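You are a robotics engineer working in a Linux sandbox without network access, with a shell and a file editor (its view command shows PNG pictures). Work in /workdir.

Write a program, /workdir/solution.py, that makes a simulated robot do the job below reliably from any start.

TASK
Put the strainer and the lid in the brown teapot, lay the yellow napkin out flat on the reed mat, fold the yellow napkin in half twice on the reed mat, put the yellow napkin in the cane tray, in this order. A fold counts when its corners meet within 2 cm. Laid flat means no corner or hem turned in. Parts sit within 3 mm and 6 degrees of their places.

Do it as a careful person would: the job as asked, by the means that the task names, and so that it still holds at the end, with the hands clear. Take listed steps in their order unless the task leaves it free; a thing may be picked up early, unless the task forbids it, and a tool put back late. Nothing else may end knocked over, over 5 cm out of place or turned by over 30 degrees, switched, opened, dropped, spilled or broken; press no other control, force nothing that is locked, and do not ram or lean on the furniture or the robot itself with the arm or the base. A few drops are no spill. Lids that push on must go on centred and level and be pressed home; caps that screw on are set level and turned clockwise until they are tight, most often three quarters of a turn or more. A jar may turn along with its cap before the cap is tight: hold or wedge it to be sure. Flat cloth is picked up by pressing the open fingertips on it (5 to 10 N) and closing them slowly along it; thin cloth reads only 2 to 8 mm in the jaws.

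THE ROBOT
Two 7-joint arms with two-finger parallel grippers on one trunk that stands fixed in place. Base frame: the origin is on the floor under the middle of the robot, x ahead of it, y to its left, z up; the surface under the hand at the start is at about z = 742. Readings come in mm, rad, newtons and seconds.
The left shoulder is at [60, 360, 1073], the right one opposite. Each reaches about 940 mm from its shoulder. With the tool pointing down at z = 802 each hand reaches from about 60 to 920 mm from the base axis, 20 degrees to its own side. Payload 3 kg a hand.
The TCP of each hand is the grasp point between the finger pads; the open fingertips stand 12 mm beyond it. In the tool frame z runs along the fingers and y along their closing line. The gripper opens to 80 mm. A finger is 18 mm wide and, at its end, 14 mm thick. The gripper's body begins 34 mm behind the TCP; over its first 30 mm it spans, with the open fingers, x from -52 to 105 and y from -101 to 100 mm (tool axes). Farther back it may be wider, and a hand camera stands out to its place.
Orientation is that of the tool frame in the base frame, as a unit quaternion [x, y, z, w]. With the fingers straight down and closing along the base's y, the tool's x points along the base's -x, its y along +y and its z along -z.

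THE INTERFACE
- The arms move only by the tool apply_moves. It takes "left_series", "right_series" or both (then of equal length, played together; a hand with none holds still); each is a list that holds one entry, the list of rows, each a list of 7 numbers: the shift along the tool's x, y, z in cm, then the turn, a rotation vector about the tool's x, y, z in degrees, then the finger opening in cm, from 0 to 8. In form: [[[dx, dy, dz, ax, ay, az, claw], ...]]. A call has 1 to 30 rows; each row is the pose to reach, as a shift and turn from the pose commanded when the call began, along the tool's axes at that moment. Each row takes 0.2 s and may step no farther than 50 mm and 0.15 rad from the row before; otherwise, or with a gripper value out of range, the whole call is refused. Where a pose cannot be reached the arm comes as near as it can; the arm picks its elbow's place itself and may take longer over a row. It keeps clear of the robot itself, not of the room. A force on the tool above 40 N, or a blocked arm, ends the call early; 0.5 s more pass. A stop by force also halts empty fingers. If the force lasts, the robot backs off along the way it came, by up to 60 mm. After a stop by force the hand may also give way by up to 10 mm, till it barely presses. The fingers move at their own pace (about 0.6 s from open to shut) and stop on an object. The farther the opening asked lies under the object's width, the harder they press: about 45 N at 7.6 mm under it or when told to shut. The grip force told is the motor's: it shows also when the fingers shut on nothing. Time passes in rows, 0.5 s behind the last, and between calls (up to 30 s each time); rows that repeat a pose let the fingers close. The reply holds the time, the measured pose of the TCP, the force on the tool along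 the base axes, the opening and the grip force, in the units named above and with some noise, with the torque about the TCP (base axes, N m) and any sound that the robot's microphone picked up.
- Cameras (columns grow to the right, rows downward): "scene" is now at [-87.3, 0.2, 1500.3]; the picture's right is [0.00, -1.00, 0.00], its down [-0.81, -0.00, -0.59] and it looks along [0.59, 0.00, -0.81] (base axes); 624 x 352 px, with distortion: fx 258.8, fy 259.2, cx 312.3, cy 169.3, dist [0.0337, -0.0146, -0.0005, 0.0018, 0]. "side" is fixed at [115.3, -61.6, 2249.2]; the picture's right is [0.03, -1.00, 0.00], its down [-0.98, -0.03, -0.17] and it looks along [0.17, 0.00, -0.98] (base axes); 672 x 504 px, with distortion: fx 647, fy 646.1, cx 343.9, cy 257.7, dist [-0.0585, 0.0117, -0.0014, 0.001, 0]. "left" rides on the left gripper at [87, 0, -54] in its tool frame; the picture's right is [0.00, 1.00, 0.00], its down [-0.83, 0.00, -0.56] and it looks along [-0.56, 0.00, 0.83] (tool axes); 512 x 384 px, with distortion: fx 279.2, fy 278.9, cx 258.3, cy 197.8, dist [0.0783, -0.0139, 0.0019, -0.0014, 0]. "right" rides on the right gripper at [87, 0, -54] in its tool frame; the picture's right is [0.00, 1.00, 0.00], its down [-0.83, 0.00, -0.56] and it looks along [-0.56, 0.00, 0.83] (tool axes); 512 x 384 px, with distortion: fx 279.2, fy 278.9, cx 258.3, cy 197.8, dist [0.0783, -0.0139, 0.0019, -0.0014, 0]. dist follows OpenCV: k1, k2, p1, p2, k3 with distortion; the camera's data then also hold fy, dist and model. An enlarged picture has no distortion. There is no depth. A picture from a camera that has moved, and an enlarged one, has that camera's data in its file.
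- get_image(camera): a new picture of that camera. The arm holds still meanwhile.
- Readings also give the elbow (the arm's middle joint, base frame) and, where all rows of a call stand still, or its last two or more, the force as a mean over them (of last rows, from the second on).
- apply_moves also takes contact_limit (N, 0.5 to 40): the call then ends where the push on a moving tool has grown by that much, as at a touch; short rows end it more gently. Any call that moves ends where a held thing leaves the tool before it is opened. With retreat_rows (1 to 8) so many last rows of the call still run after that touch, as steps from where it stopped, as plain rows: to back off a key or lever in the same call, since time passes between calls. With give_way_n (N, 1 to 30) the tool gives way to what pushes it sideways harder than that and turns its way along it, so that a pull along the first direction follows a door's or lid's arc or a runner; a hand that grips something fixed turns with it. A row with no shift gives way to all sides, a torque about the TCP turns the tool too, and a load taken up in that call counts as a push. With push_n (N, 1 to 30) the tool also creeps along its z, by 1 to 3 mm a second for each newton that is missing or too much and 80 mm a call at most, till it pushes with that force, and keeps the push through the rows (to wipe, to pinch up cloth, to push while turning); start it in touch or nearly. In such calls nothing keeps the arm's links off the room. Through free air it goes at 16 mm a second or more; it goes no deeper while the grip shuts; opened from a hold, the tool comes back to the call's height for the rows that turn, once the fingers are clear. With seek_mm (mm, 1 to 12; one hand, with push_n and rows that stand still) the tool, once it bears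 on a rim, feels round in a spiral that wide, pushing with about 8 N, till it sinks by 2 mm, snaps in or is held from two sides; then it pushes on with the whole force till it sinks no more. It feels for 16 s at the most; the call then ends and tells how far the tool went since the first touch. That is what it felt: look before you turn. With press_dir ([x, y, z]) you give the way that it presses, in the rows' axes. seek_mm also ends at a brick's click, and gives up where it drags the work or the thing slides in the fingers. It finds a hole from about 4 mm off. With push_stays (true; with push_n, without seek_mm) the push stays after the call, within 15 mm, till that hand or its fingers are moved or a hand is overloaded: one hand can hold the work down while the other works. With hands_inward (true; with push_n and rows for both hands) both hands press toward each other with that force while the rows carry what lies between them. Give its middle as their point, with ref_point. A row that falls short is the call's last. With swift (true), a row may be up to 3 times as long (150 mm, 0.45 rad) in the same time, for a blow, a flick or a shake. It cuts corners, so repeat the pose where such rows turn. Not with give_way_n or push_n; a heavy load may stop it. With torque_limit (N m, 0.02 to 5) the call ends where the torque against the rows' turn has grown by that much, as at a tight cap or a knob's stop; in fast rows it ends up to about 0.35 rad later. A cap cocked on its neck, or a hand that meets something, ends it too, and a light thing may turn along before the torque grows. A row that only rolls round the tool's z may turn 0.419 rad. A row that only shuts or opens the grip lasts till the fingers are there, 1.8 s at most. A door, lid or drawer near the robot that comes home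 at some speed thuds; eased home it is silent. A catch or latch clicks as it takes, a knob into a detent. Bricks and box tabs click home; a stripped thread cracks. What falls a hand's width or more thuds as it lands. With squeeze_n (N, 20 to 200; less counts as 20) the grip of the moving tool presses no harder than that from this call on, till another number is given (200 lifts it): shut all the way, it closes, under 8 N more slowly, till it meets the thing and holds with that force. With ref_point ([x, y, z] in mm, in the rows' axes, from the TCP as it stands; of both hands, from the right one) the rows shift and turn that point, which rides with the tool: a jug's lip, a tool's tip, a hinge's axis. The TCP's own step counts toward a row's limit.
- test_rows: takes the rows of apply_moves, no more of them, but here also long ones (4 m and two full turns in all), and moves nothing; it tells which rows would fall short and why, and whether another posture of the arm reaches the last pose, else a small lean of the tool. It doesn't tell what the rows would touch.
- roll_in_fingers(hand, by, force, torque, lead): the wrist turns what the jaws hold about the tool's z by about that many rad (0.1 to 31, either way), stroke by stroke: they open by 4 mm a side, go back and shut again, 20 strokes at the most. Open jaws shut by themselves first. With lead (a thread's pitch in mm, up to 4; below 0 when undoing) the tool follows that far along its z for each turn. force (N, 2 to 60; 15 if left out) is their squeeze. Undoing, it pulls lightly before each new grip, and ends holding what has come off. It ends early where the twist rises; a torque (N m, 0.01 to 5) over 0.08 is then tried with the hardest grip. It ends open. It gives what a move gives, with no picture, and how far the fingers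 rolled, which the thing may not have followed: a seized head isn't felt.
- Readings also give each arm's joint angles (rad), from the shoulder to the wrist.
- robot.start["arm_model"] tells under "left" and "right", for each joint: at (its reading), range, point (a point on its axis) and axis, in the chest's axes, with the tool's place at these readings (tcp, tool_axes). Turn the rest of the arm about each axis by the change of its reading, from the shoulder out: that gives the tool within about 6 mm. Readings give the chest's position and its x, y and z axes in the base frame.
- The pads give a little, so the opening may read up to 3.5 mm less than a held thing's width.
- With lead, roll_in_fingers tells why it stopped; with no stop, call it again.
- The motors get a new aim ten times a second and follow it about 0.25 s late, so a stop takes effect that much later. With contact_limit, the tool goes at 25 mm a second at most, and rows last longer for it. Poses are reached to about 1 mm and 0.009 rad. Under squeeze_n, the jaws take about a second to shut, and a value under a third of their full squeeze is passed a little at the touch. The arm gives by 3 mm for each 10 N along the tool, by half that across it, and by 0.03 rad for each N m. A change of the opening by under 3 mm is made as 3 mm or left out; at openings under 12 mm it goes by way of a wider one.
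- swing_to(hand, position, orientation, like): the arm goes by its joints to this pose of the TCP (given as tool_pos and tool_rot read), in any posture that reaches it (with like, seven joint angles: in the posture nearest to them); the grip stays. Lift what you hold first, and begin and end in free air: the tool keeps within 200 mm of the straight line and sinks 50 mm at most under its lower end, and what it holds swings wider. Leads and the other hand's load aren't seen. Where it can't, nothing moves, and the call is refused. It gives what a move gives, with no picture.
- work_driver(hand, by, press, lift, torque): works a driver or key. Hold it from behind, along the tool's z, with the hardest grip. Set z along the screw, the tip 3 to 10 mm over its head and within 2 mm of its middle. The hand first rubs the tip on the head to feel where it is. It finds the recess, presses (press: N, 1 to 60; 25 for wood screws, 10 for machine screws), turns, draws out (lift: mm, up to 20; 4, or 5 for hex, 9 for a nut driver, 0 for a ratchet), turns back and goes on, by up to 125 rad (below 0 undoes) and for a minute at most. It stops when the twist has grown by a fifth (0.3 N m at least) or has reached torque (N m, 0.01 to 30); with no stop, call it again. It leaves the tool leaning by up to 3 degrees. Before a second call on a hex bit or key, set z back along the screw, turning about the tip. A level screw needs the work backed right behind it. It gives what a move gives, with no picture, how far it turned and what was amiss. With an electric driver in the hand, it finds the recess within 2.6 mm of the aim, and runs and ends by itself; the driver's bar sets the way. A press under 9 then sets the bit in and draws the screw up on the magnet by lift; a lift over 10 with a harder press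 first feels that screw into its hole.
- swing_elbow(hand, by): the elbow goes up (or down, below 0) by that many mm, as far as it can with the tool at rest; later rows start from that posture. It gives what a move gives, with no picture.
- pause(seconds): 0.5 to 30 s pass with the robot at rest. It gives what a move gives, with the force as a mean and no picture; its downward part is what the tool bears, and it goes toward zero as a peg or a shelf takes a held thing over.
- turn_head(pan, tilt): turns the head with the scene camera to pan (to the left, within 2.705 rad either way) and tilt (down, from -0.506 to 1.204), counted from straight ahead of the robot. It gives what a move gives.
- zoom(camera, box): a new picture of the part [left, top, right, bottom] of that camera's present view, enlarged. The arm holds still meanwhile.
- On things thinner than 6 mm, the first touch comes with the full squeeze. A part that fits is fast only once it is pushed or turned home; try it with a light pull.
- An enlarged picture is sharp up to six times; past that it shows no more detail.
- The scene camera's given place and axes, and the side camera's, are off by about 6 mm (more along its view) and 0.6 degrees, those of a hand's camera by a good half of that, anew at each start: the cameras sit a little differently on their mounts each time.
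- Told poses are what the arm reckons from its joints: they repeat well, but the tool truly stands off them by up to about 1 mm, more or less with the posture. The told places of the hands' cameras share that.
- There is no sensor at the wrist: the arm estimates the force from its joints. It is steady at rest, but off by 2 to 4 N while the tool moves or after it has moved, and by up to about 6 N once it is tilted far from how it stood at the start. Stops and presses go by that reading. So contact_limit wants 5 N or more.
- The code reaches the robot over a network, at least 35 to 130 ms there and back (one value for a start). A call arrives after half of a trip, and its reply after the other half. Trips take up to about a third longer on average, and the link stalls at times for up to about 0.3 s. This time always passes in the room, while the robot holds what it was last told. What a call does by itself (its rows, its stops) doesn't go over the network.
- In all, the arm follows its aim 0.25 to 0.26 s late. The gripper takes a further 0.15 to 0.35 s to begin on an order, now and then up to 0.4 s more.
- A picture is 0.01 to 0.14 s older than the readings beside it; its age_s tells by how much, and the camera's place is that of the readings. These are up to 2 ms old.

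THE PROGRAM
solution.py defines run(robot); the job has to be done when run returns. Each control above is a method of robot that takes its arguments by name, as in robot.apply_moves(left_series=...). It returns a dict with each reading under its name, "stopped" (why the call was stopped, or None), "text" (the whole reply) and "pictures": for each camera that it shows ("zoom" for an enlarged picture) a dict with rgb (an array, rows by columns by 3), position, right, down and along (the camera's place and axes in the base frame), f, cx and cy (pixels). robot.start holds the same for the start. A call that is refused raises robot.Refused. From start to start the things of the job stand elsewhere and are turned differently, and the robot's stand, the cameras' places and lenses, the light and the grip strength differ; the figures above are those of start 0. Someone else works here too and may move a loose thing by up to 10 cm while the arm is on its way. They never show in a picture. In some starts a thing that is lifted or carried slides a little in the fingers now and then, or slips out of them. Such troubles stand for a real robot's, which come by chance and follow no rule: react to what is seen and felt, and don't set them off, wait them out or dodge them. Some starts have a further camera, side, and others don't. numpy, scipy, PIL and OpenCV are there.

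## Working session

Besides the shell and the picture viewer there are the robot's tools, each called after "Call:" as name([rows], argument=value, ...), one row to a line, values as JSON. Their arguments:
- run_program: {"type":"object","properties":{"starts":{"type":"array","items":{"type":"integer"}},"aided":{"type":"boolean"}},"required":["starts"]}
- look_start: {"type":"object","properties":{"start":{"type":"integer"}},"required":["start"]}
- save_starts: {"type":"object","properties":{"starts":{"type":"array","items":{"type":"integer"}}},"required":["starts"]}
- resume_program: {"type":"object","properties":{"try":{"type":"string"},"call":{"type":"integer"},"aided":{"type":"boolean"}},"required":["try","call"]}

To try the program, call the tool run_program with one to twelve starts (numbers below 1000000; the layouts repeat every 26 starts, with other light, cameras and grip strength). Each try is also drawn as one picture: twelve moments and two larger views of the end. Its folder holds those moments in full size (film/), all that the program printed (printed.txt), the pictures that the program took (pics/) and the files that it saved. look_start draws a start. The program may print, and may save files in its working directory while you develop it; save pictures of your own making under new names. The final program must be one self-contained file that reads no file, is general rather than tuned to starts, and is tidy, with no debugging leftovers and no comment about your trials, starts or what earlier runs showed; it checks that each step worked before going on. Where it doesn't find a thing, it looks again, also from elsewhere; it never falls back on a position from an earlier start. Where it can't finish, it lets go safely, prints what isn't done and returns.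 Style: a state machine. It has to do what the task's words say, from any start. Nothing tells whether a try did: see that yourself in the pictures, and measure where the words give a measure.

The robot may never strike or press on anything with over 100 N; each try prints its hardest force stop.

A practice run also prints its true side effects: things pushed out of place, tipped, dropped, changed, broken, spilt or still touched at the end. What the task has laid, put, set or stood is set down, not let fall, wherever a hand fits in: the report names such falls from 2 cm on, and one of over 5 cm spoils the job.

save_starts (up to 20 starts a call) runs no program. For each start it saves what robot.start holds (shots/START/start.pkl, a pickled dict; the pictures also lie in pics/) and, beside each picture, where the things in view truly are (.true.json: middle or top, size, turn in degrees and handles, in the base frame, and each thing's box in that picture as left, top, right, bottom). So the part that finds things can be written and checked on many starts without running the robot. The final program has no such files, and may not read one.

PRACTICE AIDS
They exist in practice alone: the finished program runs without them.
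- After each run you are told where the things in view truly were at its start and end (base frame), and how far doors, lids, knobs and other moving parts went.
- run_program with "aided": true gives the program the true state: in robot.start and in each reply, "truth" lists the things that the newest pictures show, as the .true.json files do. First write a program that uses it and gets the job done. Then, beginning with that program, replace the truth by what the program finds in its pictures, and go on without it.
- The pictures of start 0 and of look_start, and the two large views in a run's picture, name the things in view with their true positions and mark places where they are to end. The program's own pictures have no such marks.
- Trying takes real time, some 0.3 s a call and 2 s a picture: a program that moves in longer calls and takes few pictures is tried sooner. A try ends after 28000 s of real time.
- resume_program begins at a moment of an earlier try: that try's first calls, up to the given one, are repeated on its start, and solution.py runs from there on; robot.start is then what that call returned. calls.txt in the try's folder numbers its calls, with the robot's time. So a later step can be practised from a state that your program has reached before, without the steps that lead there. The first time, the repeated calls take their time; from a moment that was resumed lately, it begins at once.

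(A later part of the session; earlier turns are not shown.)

```bash
cd /workdir; cat dev/p_cloth.py
```

```text
# ---------------------------------------------------------------- laying the napkin out

CLOTH = 1.5               # mm that one layer stands over the surface
MOST_TILT = 24.0          # beyond it the gripper's body would meet the table
PINCH = 44.0              # opening from which the fingers gather one layer
# Where and how a hand stands on the cloth; out points to the corner that it gathers, if any.
Grip = namedtuple("Grip", "spot yaw tilt claw out", defaults=(PINCH, np.zeros(2)))
# An end of a stretch of edge to hang the napkin by: a "corner", a "tip" or a point of a "hem".
End = namedtuple("End", "point kind")
# The two hands in a line through the middle, this far apart, with the fingers tilted toward each other
# (alike, or left and right); dip lowers the nearer finger of each.
Pair = namedtuple("Pair", "middle angle span tilt dip", defaults=(0.0,))


def moved(pair, by):
    return pair._replace(middle=pair.middle + by)


def blend(first, second, share):
    return Pair(*(a + share * (b - a) for a, b in zip(first, second)))


class ClothWork:
    """What the hands do with cloth."""

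    def see_napkin(self):
        for place in self.table.places(self.napkin_at):
            for _ in range(3):
                hand = self.eyes.go_over(at(place, MAT_Z))
                napkin = self.table.napkin_in(self.eyes.close_up(hand, at(place, MAT_Z), 250), place, 280)
                if not napkin.found:
                    break
                place = self.napkin_at = napkin.middle
                if napkin.whole:
                    return napkin
        raise Stuck("the napkin was not found")

    def work_place(self, room=42):
        """The part of the mat that both hands reach best, no farther than room from its middle."""
        return np.clip([560.0, 0.0], self.table.mat - (room, 0), self.table.mat + room)

    def tilt_to_reach(self, hand, spot, yaw, wanted=0):
        tilts = sorted(range(-40, 21, 2), key=lambda tilt: abs(tilt - wanted))
        return max(tilts, key=lambda tilt: min(self.arms.spare(hand, at(spot, 755), tool(yaw, tilt)), 0))

    def touch(self, grip, above=0.0):
        """The TCP with the fingertips that far above one layer of cloth."""
        return at(grip.spot, self.table.floor(grip.spot) + CLOTH + fingertip_drop(tool(grip.yaw, grip.tilt), 0) + above)

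    def approach(self, grips):
        """The ways from free air down to just above the cloth."""
        gap = grips["left"].spot - grips["right"].spot if len(grips) == 2 else np.zeros(2)
        apart = at(unit(gap), 0) * np.clip(340 - np.linalg.norm(gap), 0, 200) / 2
        ways = {}
        for hand, grip in grips.items():
            rotation, high = tool(grip.yaw, grip.tilt), self.touch(grip, 135) + SIDE[hand] * apart
            ways[hand] = [To(high, self.arms.leaned(hand, high, rotation), grip.claw),
                          To(self.touch(grip, 28), rotation), To(self.touch(grip, 4), step=12)]
        return ways

    def possible(self, ways):
        """True if the ways have room and the arms can go them."""
        return all(self.table.has_room(p, r) for poses in self.arms.trace(ways).values() for p, r, _ in poses) \
            and self.arms.clear(ways)

    def press(self, grips):
        """Presses the fingertips lightly on the cloth and tells at what heights they bear."""
        self.arms.move({h: [To(self.touch(grip, -2), step=3)] for h, grip in grips.items()})
        return {h: self.arms.pose(h)[0][2] for h in grips}

    def lift(self, ways, **options):
        """Slack cloth can feel as if it had left the fingers, so a stopped first lift is taken up again."""
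        return self.arms.move(ways, **options) or self.arms.move(ways, **options)

    def pinch(self, grips):
        """Gathers the top layer at the grips and lifts it a little. True if every hand has cloth."""
        arms = self.arms
        if not arms.move(self.approach(grips)):
            return False
        z = {h: bearing - 1.1 - 1.5 * min(self.misses, 2) for h, bearing in self.press(grips).items()}
        arms.move({h: [To(at(g.spot, z[h]), claw=0.0), To(at(g.spot - g.out * g.claw / 2, z[h]), step=12)] for h, g in grips.items()})
        arms.move({h: [To()] for h in grips})
        self.lift({h: [To(at(arms.aim[h][0], z[h] + 40), step=14)] for h in grips})
        self.misses = 0 if all(arms.opening(h) > 0.8 for h in grips) else self.misses + 1
        return not self.misses

    def put_down(self, hands):
        """Lowers whatever cloth the hands have and lets it go."""
        arms = self.arms
        hands = [h for h in hands if arms.claw[h] == 0]
        if hands:
            spots = {h: arms.aim[h][0][:2] for h in hands}
            arms.move({h: [To(at(p, self.table.floor(p) + 26 + 14 * self.table.in_tray(p, 30)), step=35)] for h, p in spots.items()})
            arms.move({h: [To(claw=PINCH), To()] for h in hands})
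            self.napkin_at = np.mean(list(spots.values()), 0)

    def stop(self, hand, spot, rotation, above, claw, step):
        """A stop with the fingertips that far above what the cloth lies on."""
        z = self.table.floor(spot) + above
        rotation = self.arms.leaned(hand, at(spot, z + FINGERTIP), rotation, 8)
        return To(at(spot - FINGERTIP * rotation[:2, 2], z + fingertip_drop(rotation, claw)), rotation, float(claw), step)

    def pair_stop(self, pair, above, claw=0.0, step=35.0):
        stops = {}
        for hand, least in zip(HANDS, np.broadcast_to(pair.tilt, 2)):
            spot, yaw = pair.middle + SIDE[hand] * along(pair.angle) * pair.span / 2, pair.angle + 90 + 90 * SIDE[hand]
            tilt = max(np.arange(least, MOST_TILT + 1, 2), key=lambda t: min(self.arms.spare(hand, at(spot, 755), tool(yaw, t)), -8))
            stops[hand] = self.stop(hand, spot, turn(at(along(pair.angle), 0), -pair.dip) @ tool(yaw, tilt), above, claw, step)
        return stops

    def pair_approach(self, pair, claw):
        """The stops from free air down to just above the cloth."""
        return [self.pair_stop(pair._replace(span=340), 125, claw, 45), self.pair_stop(pair, 80, claw, 45),
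                self.pair_stop(pair, 32, claw), self.pair_stop(pair, 6, claw, 14)]

    @staticmethod
    def joined(stops, hands=HANDS):
        return {hand: [stop[hand] for stop in stops] for hand in hands}

    def slide_ways(self, middle, angle, by, turn_by, step):
        """The ways to slide the napkin under both hands, pressed on it about that middle; None if there are none."""
        for span, tilt in ((215, 0), (175, 8), (135, 14)):
            pair = Pair(middle + along(angle) * (215 - span) / 2 * (turn_by == 0), angle, span, tilt)
            end = pair._replace(middle=pair.middle + by, angle=angle + turn_by)
            pairs = [blend(pair, end, share) for share in np.linspace(0, 1, 3 + int(abs(turn_by) / 15))]
            stops = self.pair_approach(pair, 14.0) + [self.pair_stop(pair, -0.4, 14.0, 3)]
            stops += [self.pair_stop(p, -0.4, 14.0, step) for p in pairs[1:]] + [self.pair_stop(pairs[-1], 30, 14.0, 15)]
            if self.possible(self.joined(stops)):
                return self.joined(stops)
        return None

    def slide(self, middle, angle, by, turn_by=0.0, step=14.0):
        ways = self.slide_ways(middle, angle, by, turn_by, step)
        if ways is None or not self.arms.move(ways):
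            return False
        self.napkin_at = self.napkin_at + by
        return True


class SpreadStates(ClothWork):
    """The napkin is hung by one point or by a stretch of its edge and drawn out onto the mat."""

    def spread(self):
        self.undo("lay the napkin out flat")
        self.napkin = self.see_napkin()
        return self.smooth if self.napkin.area > 0.84 * NAPKIN ** 2 else self.choose_hanging

    def choose_hanging(self):
        self.count("spreading the napkin", 30)
        napkin = self.napkin
        self.cures[:] = 0
        self.stalls = 0 if napkin.area > self.widest + 2500 else self.stalls + 1
        self.widest = max(self.widest, napkin.area)
        if self.held and self.stalls < 4 or napkin.area > 0.45 * NAPKIN ** 2 and self.stalls == 0:
            for _, first, second in sorted(self.stretches(napkin), key=lambda found: -found[0])[:7]:
                for grips, ways, ends in self.lay_plans(napkin, first, second):
                    if self.possible({h: way + ways[h] for h, way in self.approach(grips).items()}):
                        self.plan = grips, ways, ends
                        return self.lay
        self.stalls, self.widest = 0, 0.0
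        return self.drag

    def drag(self):
        """Hangs the napkin by one corner and draws it out lengthwise, so that further corners show."""
        arms, napkin, table = self.arms, self.napkin, self.table
        corners = [c for c in napkin.corners if c.checked > 0.04 and not self.was_held(c.tip)]
        tips = sorted(napkin.edge[napkin.tips()], key=lambda p: -dist(p, napkin.middle) + self.chance.normal(0, 12))
        spots = [(c.tip, c.inward) for c in sorted(corners, key=lambda c: -c.checked)] + [(p, napkin.inward(p)) for p in tips]
        for tip, inward in spots:
            spot = tip + (28 + 12 * min(self.misses, 3)) * inward
            hand = HANDS[int(arms.spare("left", at(spot, 755), tool(0)) < -30)]
            start = np.array([min(self.work_place()[0], 600), max(table.mat[1] - 150, -230 if hand == "left" else -500)])
            path = [at(start + (0, y), z) for y, z in ((0, 1140), (110, 1070), (260, 900), (370, 790), (430, 761))]
            yaw, last = min(((heading(inward) + 90 + k, k) for k in (0, 180)), key=lambda y: max(
                abs(arms.roll(hand, spot, y[0])), abs(arms.roll(hand, path[0], y[1])), abs(arms.roll(hand, path[-1], y[1]))))
            grip = Grip(spot, yaw, self.tilt_to_reach(hand, spot, yaw))
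            if not table.has_room(self.touch(grip), tool(yaw, grip.tilt)):
                continue
            aside = self.eyes.parked(other(hand), max((spot, path[0], path[-1]), key=lambda p: -SIDE[hand] * p[1]))
            arms.travel({hand: self.approach({hand: grip})[hand][0], other(hand): aside})
            way = [To(p, arms.leaned(hand, p, tool(y))) for p, y in zip([at(spot, 980)] + path, [yaw] + 5 * [last])]
            laid = self.pinch({hand: grip}) and arms.move({hand: way[:2]}, rest=2) and arms.move({hand: way[2:]})
            self.put_down([hand])
            if laid:
                self.napkin_at, self.held = start + (0, 240), [start + (0, 440)]
            return self.spread
        raise Stuck("the napkin lies where no hand can take it")

    def was_held(self, point):
        return any(dist(point, held) < 60 for held in self.held)

    def stretches(self, napkin):
        """Stretches of edge to hang the napkin by, with the cloth to their left, as (merit, end, end)."""
        edge, count, hems = napkin.edge, len(napkin.edge), napkin.hems()
        corners = [c for c in napkin.corners if c.checked > 0.045]
        ends = [End(c.tip, "corner") for c in corners]
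        ends += [End(p, "tip") for p in edge[napkin.tips()] if all(dist(p, c.tip) > 30 for c in corners)]
        pairs = [(a, b) for a in ends for b in ends if 185 < dist(a.point, b.point) < 335]
        for corner in corners:
            for leg, order in zip(corner.legs, (1, -1)):
                if len(leg) > 140:
                    pairs.append((End(corner.tip, "corner"), End(leg[np.clip(len(leg) - 30, 130, 235)], "hem"))[::order])
        for a, b in pairs:
            length, off = dist(a.point, b.point), (edge - a.point) @ across(unit(b.point - a.point))
            i, j = (np.linalg.norm(edge - end.point, axis=1).argmin() for end in (a, b))
            between = (i + np.arange((j - i) % count)) % count
            if off[between].min() < -28 or off.max() < 70 or len(between) > 1.5 * length:
                continue
            held = sum(self.was_held(end.point) for end in (a, b))
            merit = 170 * hems[between].mean() + sum({"corner": 55, "hem": 35, "tip": 0}[end.kind] for end in (a, b))
            merit += -0.45 * abs(length - 285) + off.min().clip(-60) + 0.1 * off.max() + (0, 10, -200)[held]
            yield merit + self.chance.normal(0, 1 + 18 * self.stalls), a, b

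    def lay_plans(self, napkin, first, second):
        """The ways to take this stretch with both hands and lay it, the handiest first."""
        direction = unit(second.point - first.point)
        inward, spots = across(direction), []
        for end, toward in ((first, direction), (second, -direction)):
            spots.append((end.point + {"corner": 21 * (toward + inward), "hem": 16 * inward,
                                       "tip": 24 * napkin.inward(end.point)}[end.kind], end.kind, -unit(toward + inward)))
        options = []
        for left, right in (spots, spots[::-1]):
            angle = 90 + wrap(heading(left[0] - right[0]) - 90)
            far = np.sign(inward @ along(angle - 90))
            for wanted in (0, 14) if dist(left[0], right[0]) > 200 else (14, 20):
                grips = {}
                for hand, (spot, kind, out) in zip(HANDS, (left, right)):
                    yaw = angle - 90 - SIDE[hand] * (90 + 45 * far * (kind != "hem"))
                    grips[hand] = Grip(spot, yaw, self.tilt_to_reach(hand, spot, yaw, wanted), PINCH, out * (kind == "corner"))
                if abs(angle - 90) < 112:
                    options.append((abs(angle - 90) + wanted, grips, far, wanted))
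        for _, grips, far, wanted in sorted(options, key=lambda option: option[0]):
            yield (grips, *self.lay_ways(grips, far, wanted))

    def lay_ways(self, grips, far, tilt):
        """From the grips up to the hang and down onto the mat; far tells on which side the cloth trails."""
        left, right = (grips[h].spot - grips[h].out * PINCH / 2 for h in HANDS)
        angle, span, place = 90 + wrap(heading(left - right) - 90), dist(left, right), self.work_place()
        depth = 35.0 if any(g.out.any() for g in grips.values()) else 18.0
        hang, x_end = MAT_Z + NAPKIN - depth, place[0] - far * (NAPKIN / 2 - depth)
        x_start = np.clip(place[0] + 220 * far, 310, 810)
        turns = np.linspace([*(left + right) / 2, MAT_Z + 160, angle], [x_start, place[1], MAT_Z + 345, 90], 5)
        stops = [(v[:3], v[3], 49.0) for v in turns] + [(np.array([x, place[1], z]), 90, step) for x, z, step in (
            (x_start, hang + 22, 20), (x_start - 90 * far, hang - 40, 38), (x_end + 110 * far, MAT_Z + 90, 38),
            (x_end + 40 * far, MAT_Z + 30, 38))]
        ways, ends = {}, {}
        for hand, grip in grips.items():
            yaw, spot = grip.yaw - angle + 90, np.array([x_end, place[1] + SIDE[hand] * span / 2])
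            ends[hand] = end = Grip(spot, yaw, self.tilt_to_reach(hand, spot, yaw, tilt), PINCH, turn(UP, 90 - angle)[:2, :2] @ grip.out)
            points = [(middle + SIDE[hand] * at(along(a), 0) * span / 2, a, step) for middle, a, step in stops]
            ways[hand] = [To(p, self.arms.leaned(hand, p, tool(a - 90 + yaw, tilt)), step=step) for p, a, step in points]
            ways[hand].append(To(self.touch(end, 3), tool(yaw, end.tilt), step=15))
        return ways, ends

    def lay(self):
        arms, (grips, ways, ends) = self.arms, self.plan
        self.held = [grip.spot for grip in grips.values()]
        if not (self.pinch(grips) and arms.move(ways)):
            self.put_down(HANDS)
            return self.spread
        z = self.press(ends)
        arms.move({h: [To(at(g.spot, z[h] - (0.8 if g.out.any() else -3)), claw=PINCH + 8),
                       To(at(g.spot + g.out * (PINCH / 2 + 4), z[h] - (0.8 if g.out.any() else -3)), step=9)] for h, g in ends.items()})
        self.napkin_at, self.held = self.work_place(), [g.spot + 30 * g.out for g in ends.values()]
        return self.spread

    def smooth(self):
        """Works on the worst corner or hem until the napkin lies flat, square and well within the mat."""
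        self.count("smoothing the napkin", 50)
        flaws, leeway = self.napkin.flaws(), self.tries["smoothing the napkin"] / 6
        excess = np.array([flaw.size for flaw in flaws]) - 1.5 * self.cures - leeway
        self.quad, self.worst = np.array([flaw.point for flaw in flaws[::2]]), int(excess.argmax())
        self.flaw = flaws[self.worst]
        astray = not self.table.on_mat(self.quad, 2 * leeway - 2).all() or dist(self.quad.mean(0), self.work_place()) > 70
        slack = self.slackest()[0] - 1.5 * self.tries["drawing the napkin taut"]
        if self.tries["smoothing the napkin"] % 13 == 0 and max(excess.max(), slack) > 3:
            return self.lay_again
        if slack > 18 and not astray:
            return self.tauten if self.tries["drawing the napkin taut"] < 2 else self.lay_again
        if excess.max() > 0:
            cures = (self.iron, self.comb) if self.flaw.size < 5 + 4 * (self.worst % 2) else (self.comb, self.iron)
            cure = (*cures, *cures, self.lay_again)[self.cures[self.worst]]
            return self.centre if astray and cure == self.iron else cure
        if astray:
            return self.centre
        if slack > 0:
            return self.tauten
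        self.done("lay the napkin out flat")
        return self.fold_once

    def slackest(self):
        """By how many mm the side or diagonal that is most amiss is too short, and the corners at its ends."""
        quad = self.quad
        sides = [(NAPKIN - 6 - dist(quad[k], quad[k - 1]), [k, k - 1]) for k in range(4)]
        diagonals = [((dist(*quad[1 - k::2]) - dist(*quad[k::2])) / 2 - 3, [k + 2, k]) for k in range(2)]
        return max(sides + diagonals)

    def tauten(self):
        """Draws those two corners apart, a little too far, since the cloth springs back."""
        self.count("drawing the napkin taut", 20)
        slack, ends = self.slackest()
        spots = [corner + 40 * unit(self.quad.mean(0) - corner) for corner in self.quad[ends]]
        for left, right in sorted((spots, spots[::-1]), key=lambda hands: hands[1][1] - hands[0][1]):
            pair = Pair((left + right) / 2, 90 + wrap(heading(left - right) - 90), dist(left, right), 0)
            wide = pair._replace(span=pair.span + slack + 13)
            ways = self.joined(self.pair_approach(pair, 14.0) + [self.pair_stop(p, -1, 14.0, 3) for p in (pair, wide)]
                               + [self.pair_stop(wide, 30, 14.0, 10)])
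            if self.possible(ways):
                self.arms.move(ways)
                break
        return self.spread

    def lay_again(self):
        """Has the napkin hung by the corners that lie well."""
        self.held, self.stalls, self.widest = [self.flaw.point] * 2, 0, 0.0
        del self.tries["drawing the napkin taut"]
        return self.choose_hanging

    def crosswise(self):
        """The heading of the line from the napkin's right side to its left."""
        return heading(self.quad[2:].sum(0) - self.quad[:2].sum(0))

    def centre(self):
        """Draws the napkin by its leading end to where it is worked on."""
        middle, angle = self.quad.mean(0), self.crosswise()
        by, forward = self.work_place() - middle, along(angle - 90)
        lead = 85 * forward * (unit(by) @ forward)
        drawn = abs(90 - angle) > 10 and self.slide(middle + lead, angle, by + turn(UP, 90 - angle)[:2, :2] @ lead - lead, 90 - angle) \
            or self.slide(middle + lead, angle, by) or self.slide(middle, 90.0, by)
        return self.spread if drawn else self.lay_again

    def comb(self):
        """Slides the flawed end past the mat's edge, to be drawn back over it, which opens what is tucked under."""
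        flaw, middle, angle = self.flaw, self.quad.mean(0), self.crosswise()
        sign = np.sign(flaw.outward[0])
        edge = self.table.mat[0] + sign * (MAT_HALF + 36 + 2 * np.clip(flaw.size, 0, 34))
        by = np.array([edge - flaw.point[0], self.work_place()[1] - middle[1]])
        if abs(flaw.outward[0]) < 0.4 or not self.slide(middle + 25 * sign * along(angle - 90), angle, by, step=25):
            return self.turn_round
        self.quad = self.quad + by
        self.cures[self.worst] += 1
        self.arms.travel({h: To(self.arms.raised(h, SAFE_HEIGHT)) for h in HANDS})
        return self.centre

    def turn_round(self):
        """Turns the napkin a quarter, so that the flaw comes to the near end."""
        middle, quarter = self.quad.mean(0), int(np.sign(self.flaw.outward[1]))
        by = 90 * quarter + 90 - self.crosswise()
        if self.flaw.outward[0] > -0.4 and any(
                self.slide(middle, angle - by / 2, self.work_place() - middle, by) for angle in (90, 105, 75)):
            self.cures = np.roll(self.cures, 2 * quarter)
        else:
            self.cures[self.worst] += 1
        return self.spread

    def iron(self):
        """One hand holds the napkin down while the other strokes the flaw outward."""
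        arms, (point, direction, _) = self.arms, self.flaw
        start = point - direction * min(2 * dist(point, self.napkin.nearest(point)) + 55, 130)
        end, angle = point + 18 * direction, heading(direction)
        inward = unit(self.napkin.middle - start - 60 * direction)
        for hand, distance in product(HANDS[::1 if direction[1] > 0 else -1], (175, 200) if self.worst % 2 else (185, 230, 270)):
            anchor = start + distance * inward
            grips = {hand: Grip(start, angle + 180, min(self.tilt_to_reach(hand, p, angle + 180) for p in (start, end)), 0.0),
                     other(hand): Grip(anchor, angle, self.tilt_to_reach(other(hand), anchor, angle))}
            ways = self.approach(grips)
            finish = {hand: [To(self.touch(grips[hand]._replace(spot=end)))], other(hand): []}
            if self.possible({h: ways[h] + finish[h] for h in HANDS}):
                if arms.move(ways):
                    z = self.press(grips)[hand] + (1.1 if self.cures[self.worst] < 2 else 0.3)
                    arms.move({other(hand): [To(self.touch(grips[other(hand)], -4.5))],
                               hand: [To(at(start, z + 1)), To(at(start, z)), To(at(end, z), step=14), To(at(end, z + 25), claw=14.0)]})
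                break
        self.cures[self.worst] += 1
        return self.spread
```

```bash
cd /workdir; cat dev/p_head.py dev/p_core.py
```

```text
"""Puts the strainer and the lid in the teapot, lays the napkin out flat, folds it twice and stows it in the tray.

Lengths are in mm and angles in degrees, in the robot's base frame. Job at the end of the file is the state machine.
"""
import copy
from collections import Counter, namedtuple
from itertools import product

import cv2
import numpy as np
from scipy.ndimage import gaussian_filter1d, maximum_filter1d, median_filter
from scipy.optimize import least_squares
from scipy.spatial.transform import Rotation

HANDS = ("left", "right")
SIDE = {"left": 1.0, "right": -1.0}
UP = np.array([0.0, 0.0, 1.0])
FINGERS_DOWN = np.diag([-1.0, 1.0, -1.0])
FINGERTIP = 12.0          # mm from the TCP to the end of the fingers
FINGER_WIDTH = 18.0
WRIST_BACK, WRIST_SIDE = 207.0, 88.0
ARM_SPAN = 702.0          # shoulder to wrist, a little short of the stretched arm
SAFE_HEIGHT = 890.0       # the fingers pass over everything on the table

# A stop on a hand's way. None keeps a value; step is the length of a row in mm.
To = namedtuple("To", "position rotation claw step", defaults=(None, None, None, 45.0))


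# ---------------------------------------------------------------- geometry

def unit(v):
    v = np.asarray(v, float)
    return v / max(np.linalg.norm(v), 1e-9)


def dist(a, b):
    return float(np.linalg.norm(np.asarray(a, float) - np.asarray(b, float)))


def heading(v):
    return float(np.degrees(np.arctan2(v[1], v[0])))


def along(degrees):
    return np.array([np.cos(np.radians(degrees)), np.sin(np.radians(degrees))])


def wrap(degrees):
    return (degrees + 180.0) % 360.0 - 180.0


def across(v):
    """The plane vector turned a quarter to the left."""
    return np.array([-v[1], v[0]], float)


def at(xy, z):
    return np.array([xy[0], xy[1], z], float)


def turn(axis, degrees):
    return Rotation.from_rotvec(unit(axis) * np.radians(degrees)).as_matrix()


def tool(yaw, tilt=0.0):
    """Fingers down, the camera behind them as seen along yaw; tilt swings the fingers toward yaw."""
    return turn(UP, yaw) @ turn([0, -1, 0], tilt) @ FINGERS_DOWN


def fingertip_drop(rotation, claw):
    """How far the lowest edge of the fingertips lies under the TCP."""
    return float(np.abs(rotation[2]) @ [FINGER_WIDTH / 2, claw / 2 + 7, FINGERTIP])


def other(hand):
    return HANDS[hand == "left"]


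def yaw_of(rotation):
    q = Rotation.from_matrix(rotation @ FINGERS_DOWN).as_quat()
    return wrap(2 * np.degrees(np.arctan2(q[2], q[3])))


# ---------------------------------------------------------------- arms

class Arms:
    """Moves the two hands through poses given in the base frame."""

    def __init__(self, robot):
        self.robot = robot
        self.reading = dict(robot.start)
        self.aim = {h: self.pose(h) for h in HANDS}
        self.claw = {h: min(self.opening(h), 80.0) if self.grip(h) < 3 else 0.0 for h in HANDS}
        chest = np.array(robot.start["chest position"])
        self.shoulder = {h: chest + robot.start["arm_model"][h]["point"][0] for h in HANDS}

    def pose(self, hand):
        return (np.array(self.reading[hand + "_tool_pos"], float),
                Rotation.from_quat(self.reading[hand + "_tool_rot"]).as_matrix())

    def opening(self, hand):
        return self.reading[hand + "_opening"]

    def grip(self, hand):
        return self.reading[hand + "_grasp_force"]

    def force(self, hand):
        return np.array(self.reading[hand + "_ft_force"], float)

    def call(self, name, **arguments):
        reply = getattr(self.robot, name)(**arguments)
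        self.reading.update(reply)
        return reply

    def bearing(self, hand, point):
        return heading(np.asarray(point)[:2] - self.shoulder[hand][:2])

    def spare(self, hand, position, rotation):
        """How many mm of reach the arm has left at this pose."""
        axis = rotation[:, 2]
        d = position - WRIST_BACK * axis - self.shoulder[hand]
        lengthwise = d @ axis
        return ARM_SPAN - np.hypot(lengthwise, np.linalg.norm(d - lengthwise * axis) - WRIST_SIDE)

    def leaned(self, hand, position, rotation, stretch=0.0):
        """The rotation, with the fingers swung outward as far as it takes to reach the position."""
        hinge = at(-across(along(self.bearing(hand, position))), 0)
        options = [turn(hinge, a) @ rotation for a in range(0, 61, 3)]
        spare = [self.spare(hand, position, r) + stretch for r in options]
        return next((r for r, s in zip(options, spare) if s >= 0), options[int(np.argmax(spare))])

    def roll(self, hand, position, yaw):
        """How far the wrist is rolled from the middle of its range."""
        return wrap(yaw - self.bearing(hand, position) + 45 * SIDE[hand])

    def rows(self, hand, poses):
        p0, r0 = self.aim[hand]
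        return [[float(v) for v in (*(r0.T @ (p - p0) / 10),
                                    *Rotation.from_matrix(r0.T @ r).as_rotvec(degrees=True), claw / 10)]
                for p, r, claw in poses]

    def unwound(self, hand, position, rotation):
        """A pose as six numbers that blend without taking the wrist through its end stop."""
        yaw = yaw_of(rotation)
        lean = Rotation.from_matrix(turn(UP, -yaw) @ rotation @ FINGERS_DOWN).as_rotvec(degrees=True)
        yaw = self.roll(hand, position, yaw) + self.bearing(hand, position) - 45 * SIDE[hand]
        return np.r_[position, yaw, lean[:2]]

    def trace(self, ways):
        """Cuts the ways of the hands into rows of equal number."""
        now = {h: To(*self.aim[h], self.claw[h]) for h in ways}
        poses = {h: [] for h in ways}
        for k in range(max(map(len, ways.values()))):
            ends, count = {}, 1
            for h, way in ways.items():
                goal = To(*(old if new is None else new for old, new in zip(now[h], way[min(k, len(way) - 1)])))
                ends[h] = self.unwound(h, *now[h][:2]), self.unwound(h, *goal[:2])
                change = ends[h][1] - ends[h][0]
                count = max(count, int(np.ceil(np.linalg.norm(change[:3]) / goal.step)),
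                            int(np.ceil((abs(change[3]) + np.linalg.norm(change[4:])) / 8.4)))
                now[h] = goal
            for h in ways:
                for v in np.linspace(*ends[h], count + 1)[1:]:
                    lean = Rotation.from_rotvec([v[4], v[5], 0], degrees=True).as_matrix()
                    poses[h].append((v[:3], turn(UP, v[3]) @ lean @ FINGERS_DOWN, now[h].claw))
        return poses

    def move(self, ways, rest=0, lead=False, **options):
        """Plays the ways together. True if every hand got to the end of its way.

        The fingers answer later than the arm; with lead they get their orders a row early.
        """
        poses = {h: p + p[-1:] * rest for h, p in self.trace(ways).items()}
        if lead:
            poses = {h: [(*now[:2], then[2]) for now, then in zip(p, p[1:] + p[-1:])] for h, p in poses.items()}
        for first in range(0, len(next(iter(poses.values()))), 30):
            part = {h: p[first:first + 30] for h, p in poses.items()}
            reply = self.call("apply_moves", **{h + "_series": [self.rows(h, p)] for h, p in part.items()}, **options)
            arrived = not reply["stopped"]
            for h, p in part.items():
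                position, rotation, self.claw[h] = p[-1]
                off = dist(self.pose(h)[0], position) > 12 or \
                    Rotation.from_matrix(rotation.T @ self.pose(h)[1]).magnitude() > 0.06
                self.aim[h] = self.pose(h) if reply["stopped"] or off else (position, rotation)
                arrived &= not off
            if not arrived:
                return False
        return True

    def clear(self, ways):
        """True if the hands can go these ways without falling short."""
        series = {}
        for h, poses in self.trace(ways).items():
            picked = np.linspace(len(poses) - 1, 0, min(len(poses), 30)).round().astype(int)[::-1]
            series[h + "_series"] = [self.rows(h, [poses[k] for k in picked])]
        try:
            return not any("fall short" in key for key in self.robot.test_rows(**series))
        except self.robot.Refused:
            return False

    def swing(self, hand, position, rotation, **options):
        try:
            self.call("swing_to", hand=hand, position=position.tolist(),
                      orientation=Rotation.from_matrix(rotation).as_quat().tolist(), **options)
        except self.robot.Refused:
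            return False
        self.aim[hand] = self.pose(hand)
        return True

    def unwind(self, hand):
        """Brings a twisted upper arm back into the plane of the arm, with the tool left where it is."""
        joints = [float(j) for j in self.reading[hand + "_joint angles"]]
        if abs(joints[2]) > 0.55 and self.aim[hand][0][2] > SAFE_HEIGHT + 30:
            joints[0] = -SIDE[hand] * float(np.radians(self.bearing(hand, self.aim[hand][0])))
            joints[2] = joints[4] = 0.0
            self.swing(hand, *self.aim[hand], like=joints)

    def travel(self, goals):
        """Lifts the hands off the work and apart, and takes them to their goals in free air."""
        gap = (self.aim["left"][0] - self.aim["right"][0])[:2]
        apart = at(unit(gap), 0) * max(340 - np.linalg.norm(gap), 0) / 2
        goals = {h: goal._replace(rotation=self.aim[h][1]) if goal.rotation is None else goal for h, goal in goals.items()}
        ways = {h: [To(self.raised(h, 790), step=30), To(self.raised(h, SAFE_HEIGHT) + SIDE[h] * apart), goal]
                for h, goal in goals.items()}
        arrived = self.move(ways, rest=1)
        for hand in sorted(goals, key=lambda h: -SIDE[h] * goals[h].position[1]):
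            self.unwind(hand)
            if not (arrived or self.move({hand: [To(self.raised(hand, SAFE_HEIGHT + 50)), goals[hand]]}, rest=1)):
                self.swing(hand, *goals[hand][:2])
        return all(dist(self.aim[h][0], goal.position) < 10 for h, goal in goals.items())

    def settle(self, hand):
        """Takes up what the hand is off its aim."""
        self.move({hand: [To(2 * self.aim[hand][0] - self.pose(hand)[0])]})

    def shifted(self, hand, by):
        return self.aim[hand][0] + np.asarray(by, float)

    def raised(self, hand, z):
        """Straight above the hand, no lower than z."""
        return at(self.aim[hand][0], max(self.aim[hand][0][2], z))


# ---------------------------------------------------------------- cameras

class View:
    """A picture with its camera."""

    def __init__(self, picture, gain=1.0):
        self.rgb = np.ascontiguousarray(picture["rgb"] * gain, np.float32)
        self.position = np.array(picture["position"], float)
        self.axes = np.array([picture[k] for k in ("right", "down", "along")], float)
        self.focal = np.array([picture["f"], picture.get("fy", picture["f"])], float)
        self.centre = np.array([picture["cx"], picture["cy"]], float)
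        self.distortion = np.array(picture.get("dist", np.zeros(5)), float)
        self.size = np.array(self.rgb.shape[1::-1], float)

    def remounted(self, error):
        """The same view from a camera that is shifted (mm) and turned (degrees) along its own axes."""
        view = copy.copy(self)
        view.position = self.position + error[:3] @ self.axes
        view.axes = Rotation.from_rotvec(error[3:], degrees=True).as_matrix() @ self.axes
        return view

    def pixels(self, points):
        local = (np.asarray(points, float) - self.position) @ self.axes.T
        depth = np.maximum(local[..., 2], 1e-3)
        x, y = np.clip(local[..., 0] / depth, -2, 2), np.clip(local[..., 1] / depth, -2, 2)
        k1, k2, p1, p2, k3 = self.distortion
        r = np.minimum(x * x + y * y, 3.0)
        gain = 1 + r * (k1 + r * (k2 + r * k3))
        return np.stack([x * gain + 2 * p1 * x * y + p2 * (r + 2 * x * x),
                         y * gain + 2 * p2 * x * y + p1 * (r + 2 * y * y)], -1) * self.focal + self.centre

    def rays(self, pixels):
        flat = (np.asarray(pixels, float).reshape(-1, 2) - self.centre) / self.focal
        flat = cv2.undistortPoints(flat[:, None], np.eye(3), self.distortion)[:, 0]
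        return np.c_[flat, np.ones(len(flat))] @ self.axes

    def on_plane(self, pixels, z):
        rays = self.rays(pixels)
        return self.position[:2] + rays[:, :2] * ((z - self.position[2]) / rays[:, 2])[:, None]


class Plan:
    """A view drawn onto a level plane: rows run along the base's x, columns along its y."""

    def __init__(self, view, middle, half, z, scale=1.0):
        self.origin = np.asarray(middle, float)[:2] - half
        self.scale = scale
        count = np.ceil(2 * np.broadcast_to(half, 2) / scale).astype(int)
        grid = np.stack(np.meshgrid(np.arange(count[0]), np.arange(count[1]), indexing="ij"), -1)
        self.grid = self.origin + grid * scale
        uv = view.pixels(np.dstack([self.grid, np.full(count, z)])).astype(np.float32)
        self.seen = ((uv > 1) & (uv < view.size - 2)).all(-1)
        self.rgb = cv2.remap(view.rgb, uv[..., 0], uv[..., 1], cv2.INTER_LINEAR)

    def points(self, pixels):
        return self.origin + np.asarray(pixels, float)[..., ::-1] * self.scale

    def pixels(self, points):
        return ((np.asarray(points, float)[..., :2] - self.origin) / self.scale)[..., ::-1]
```

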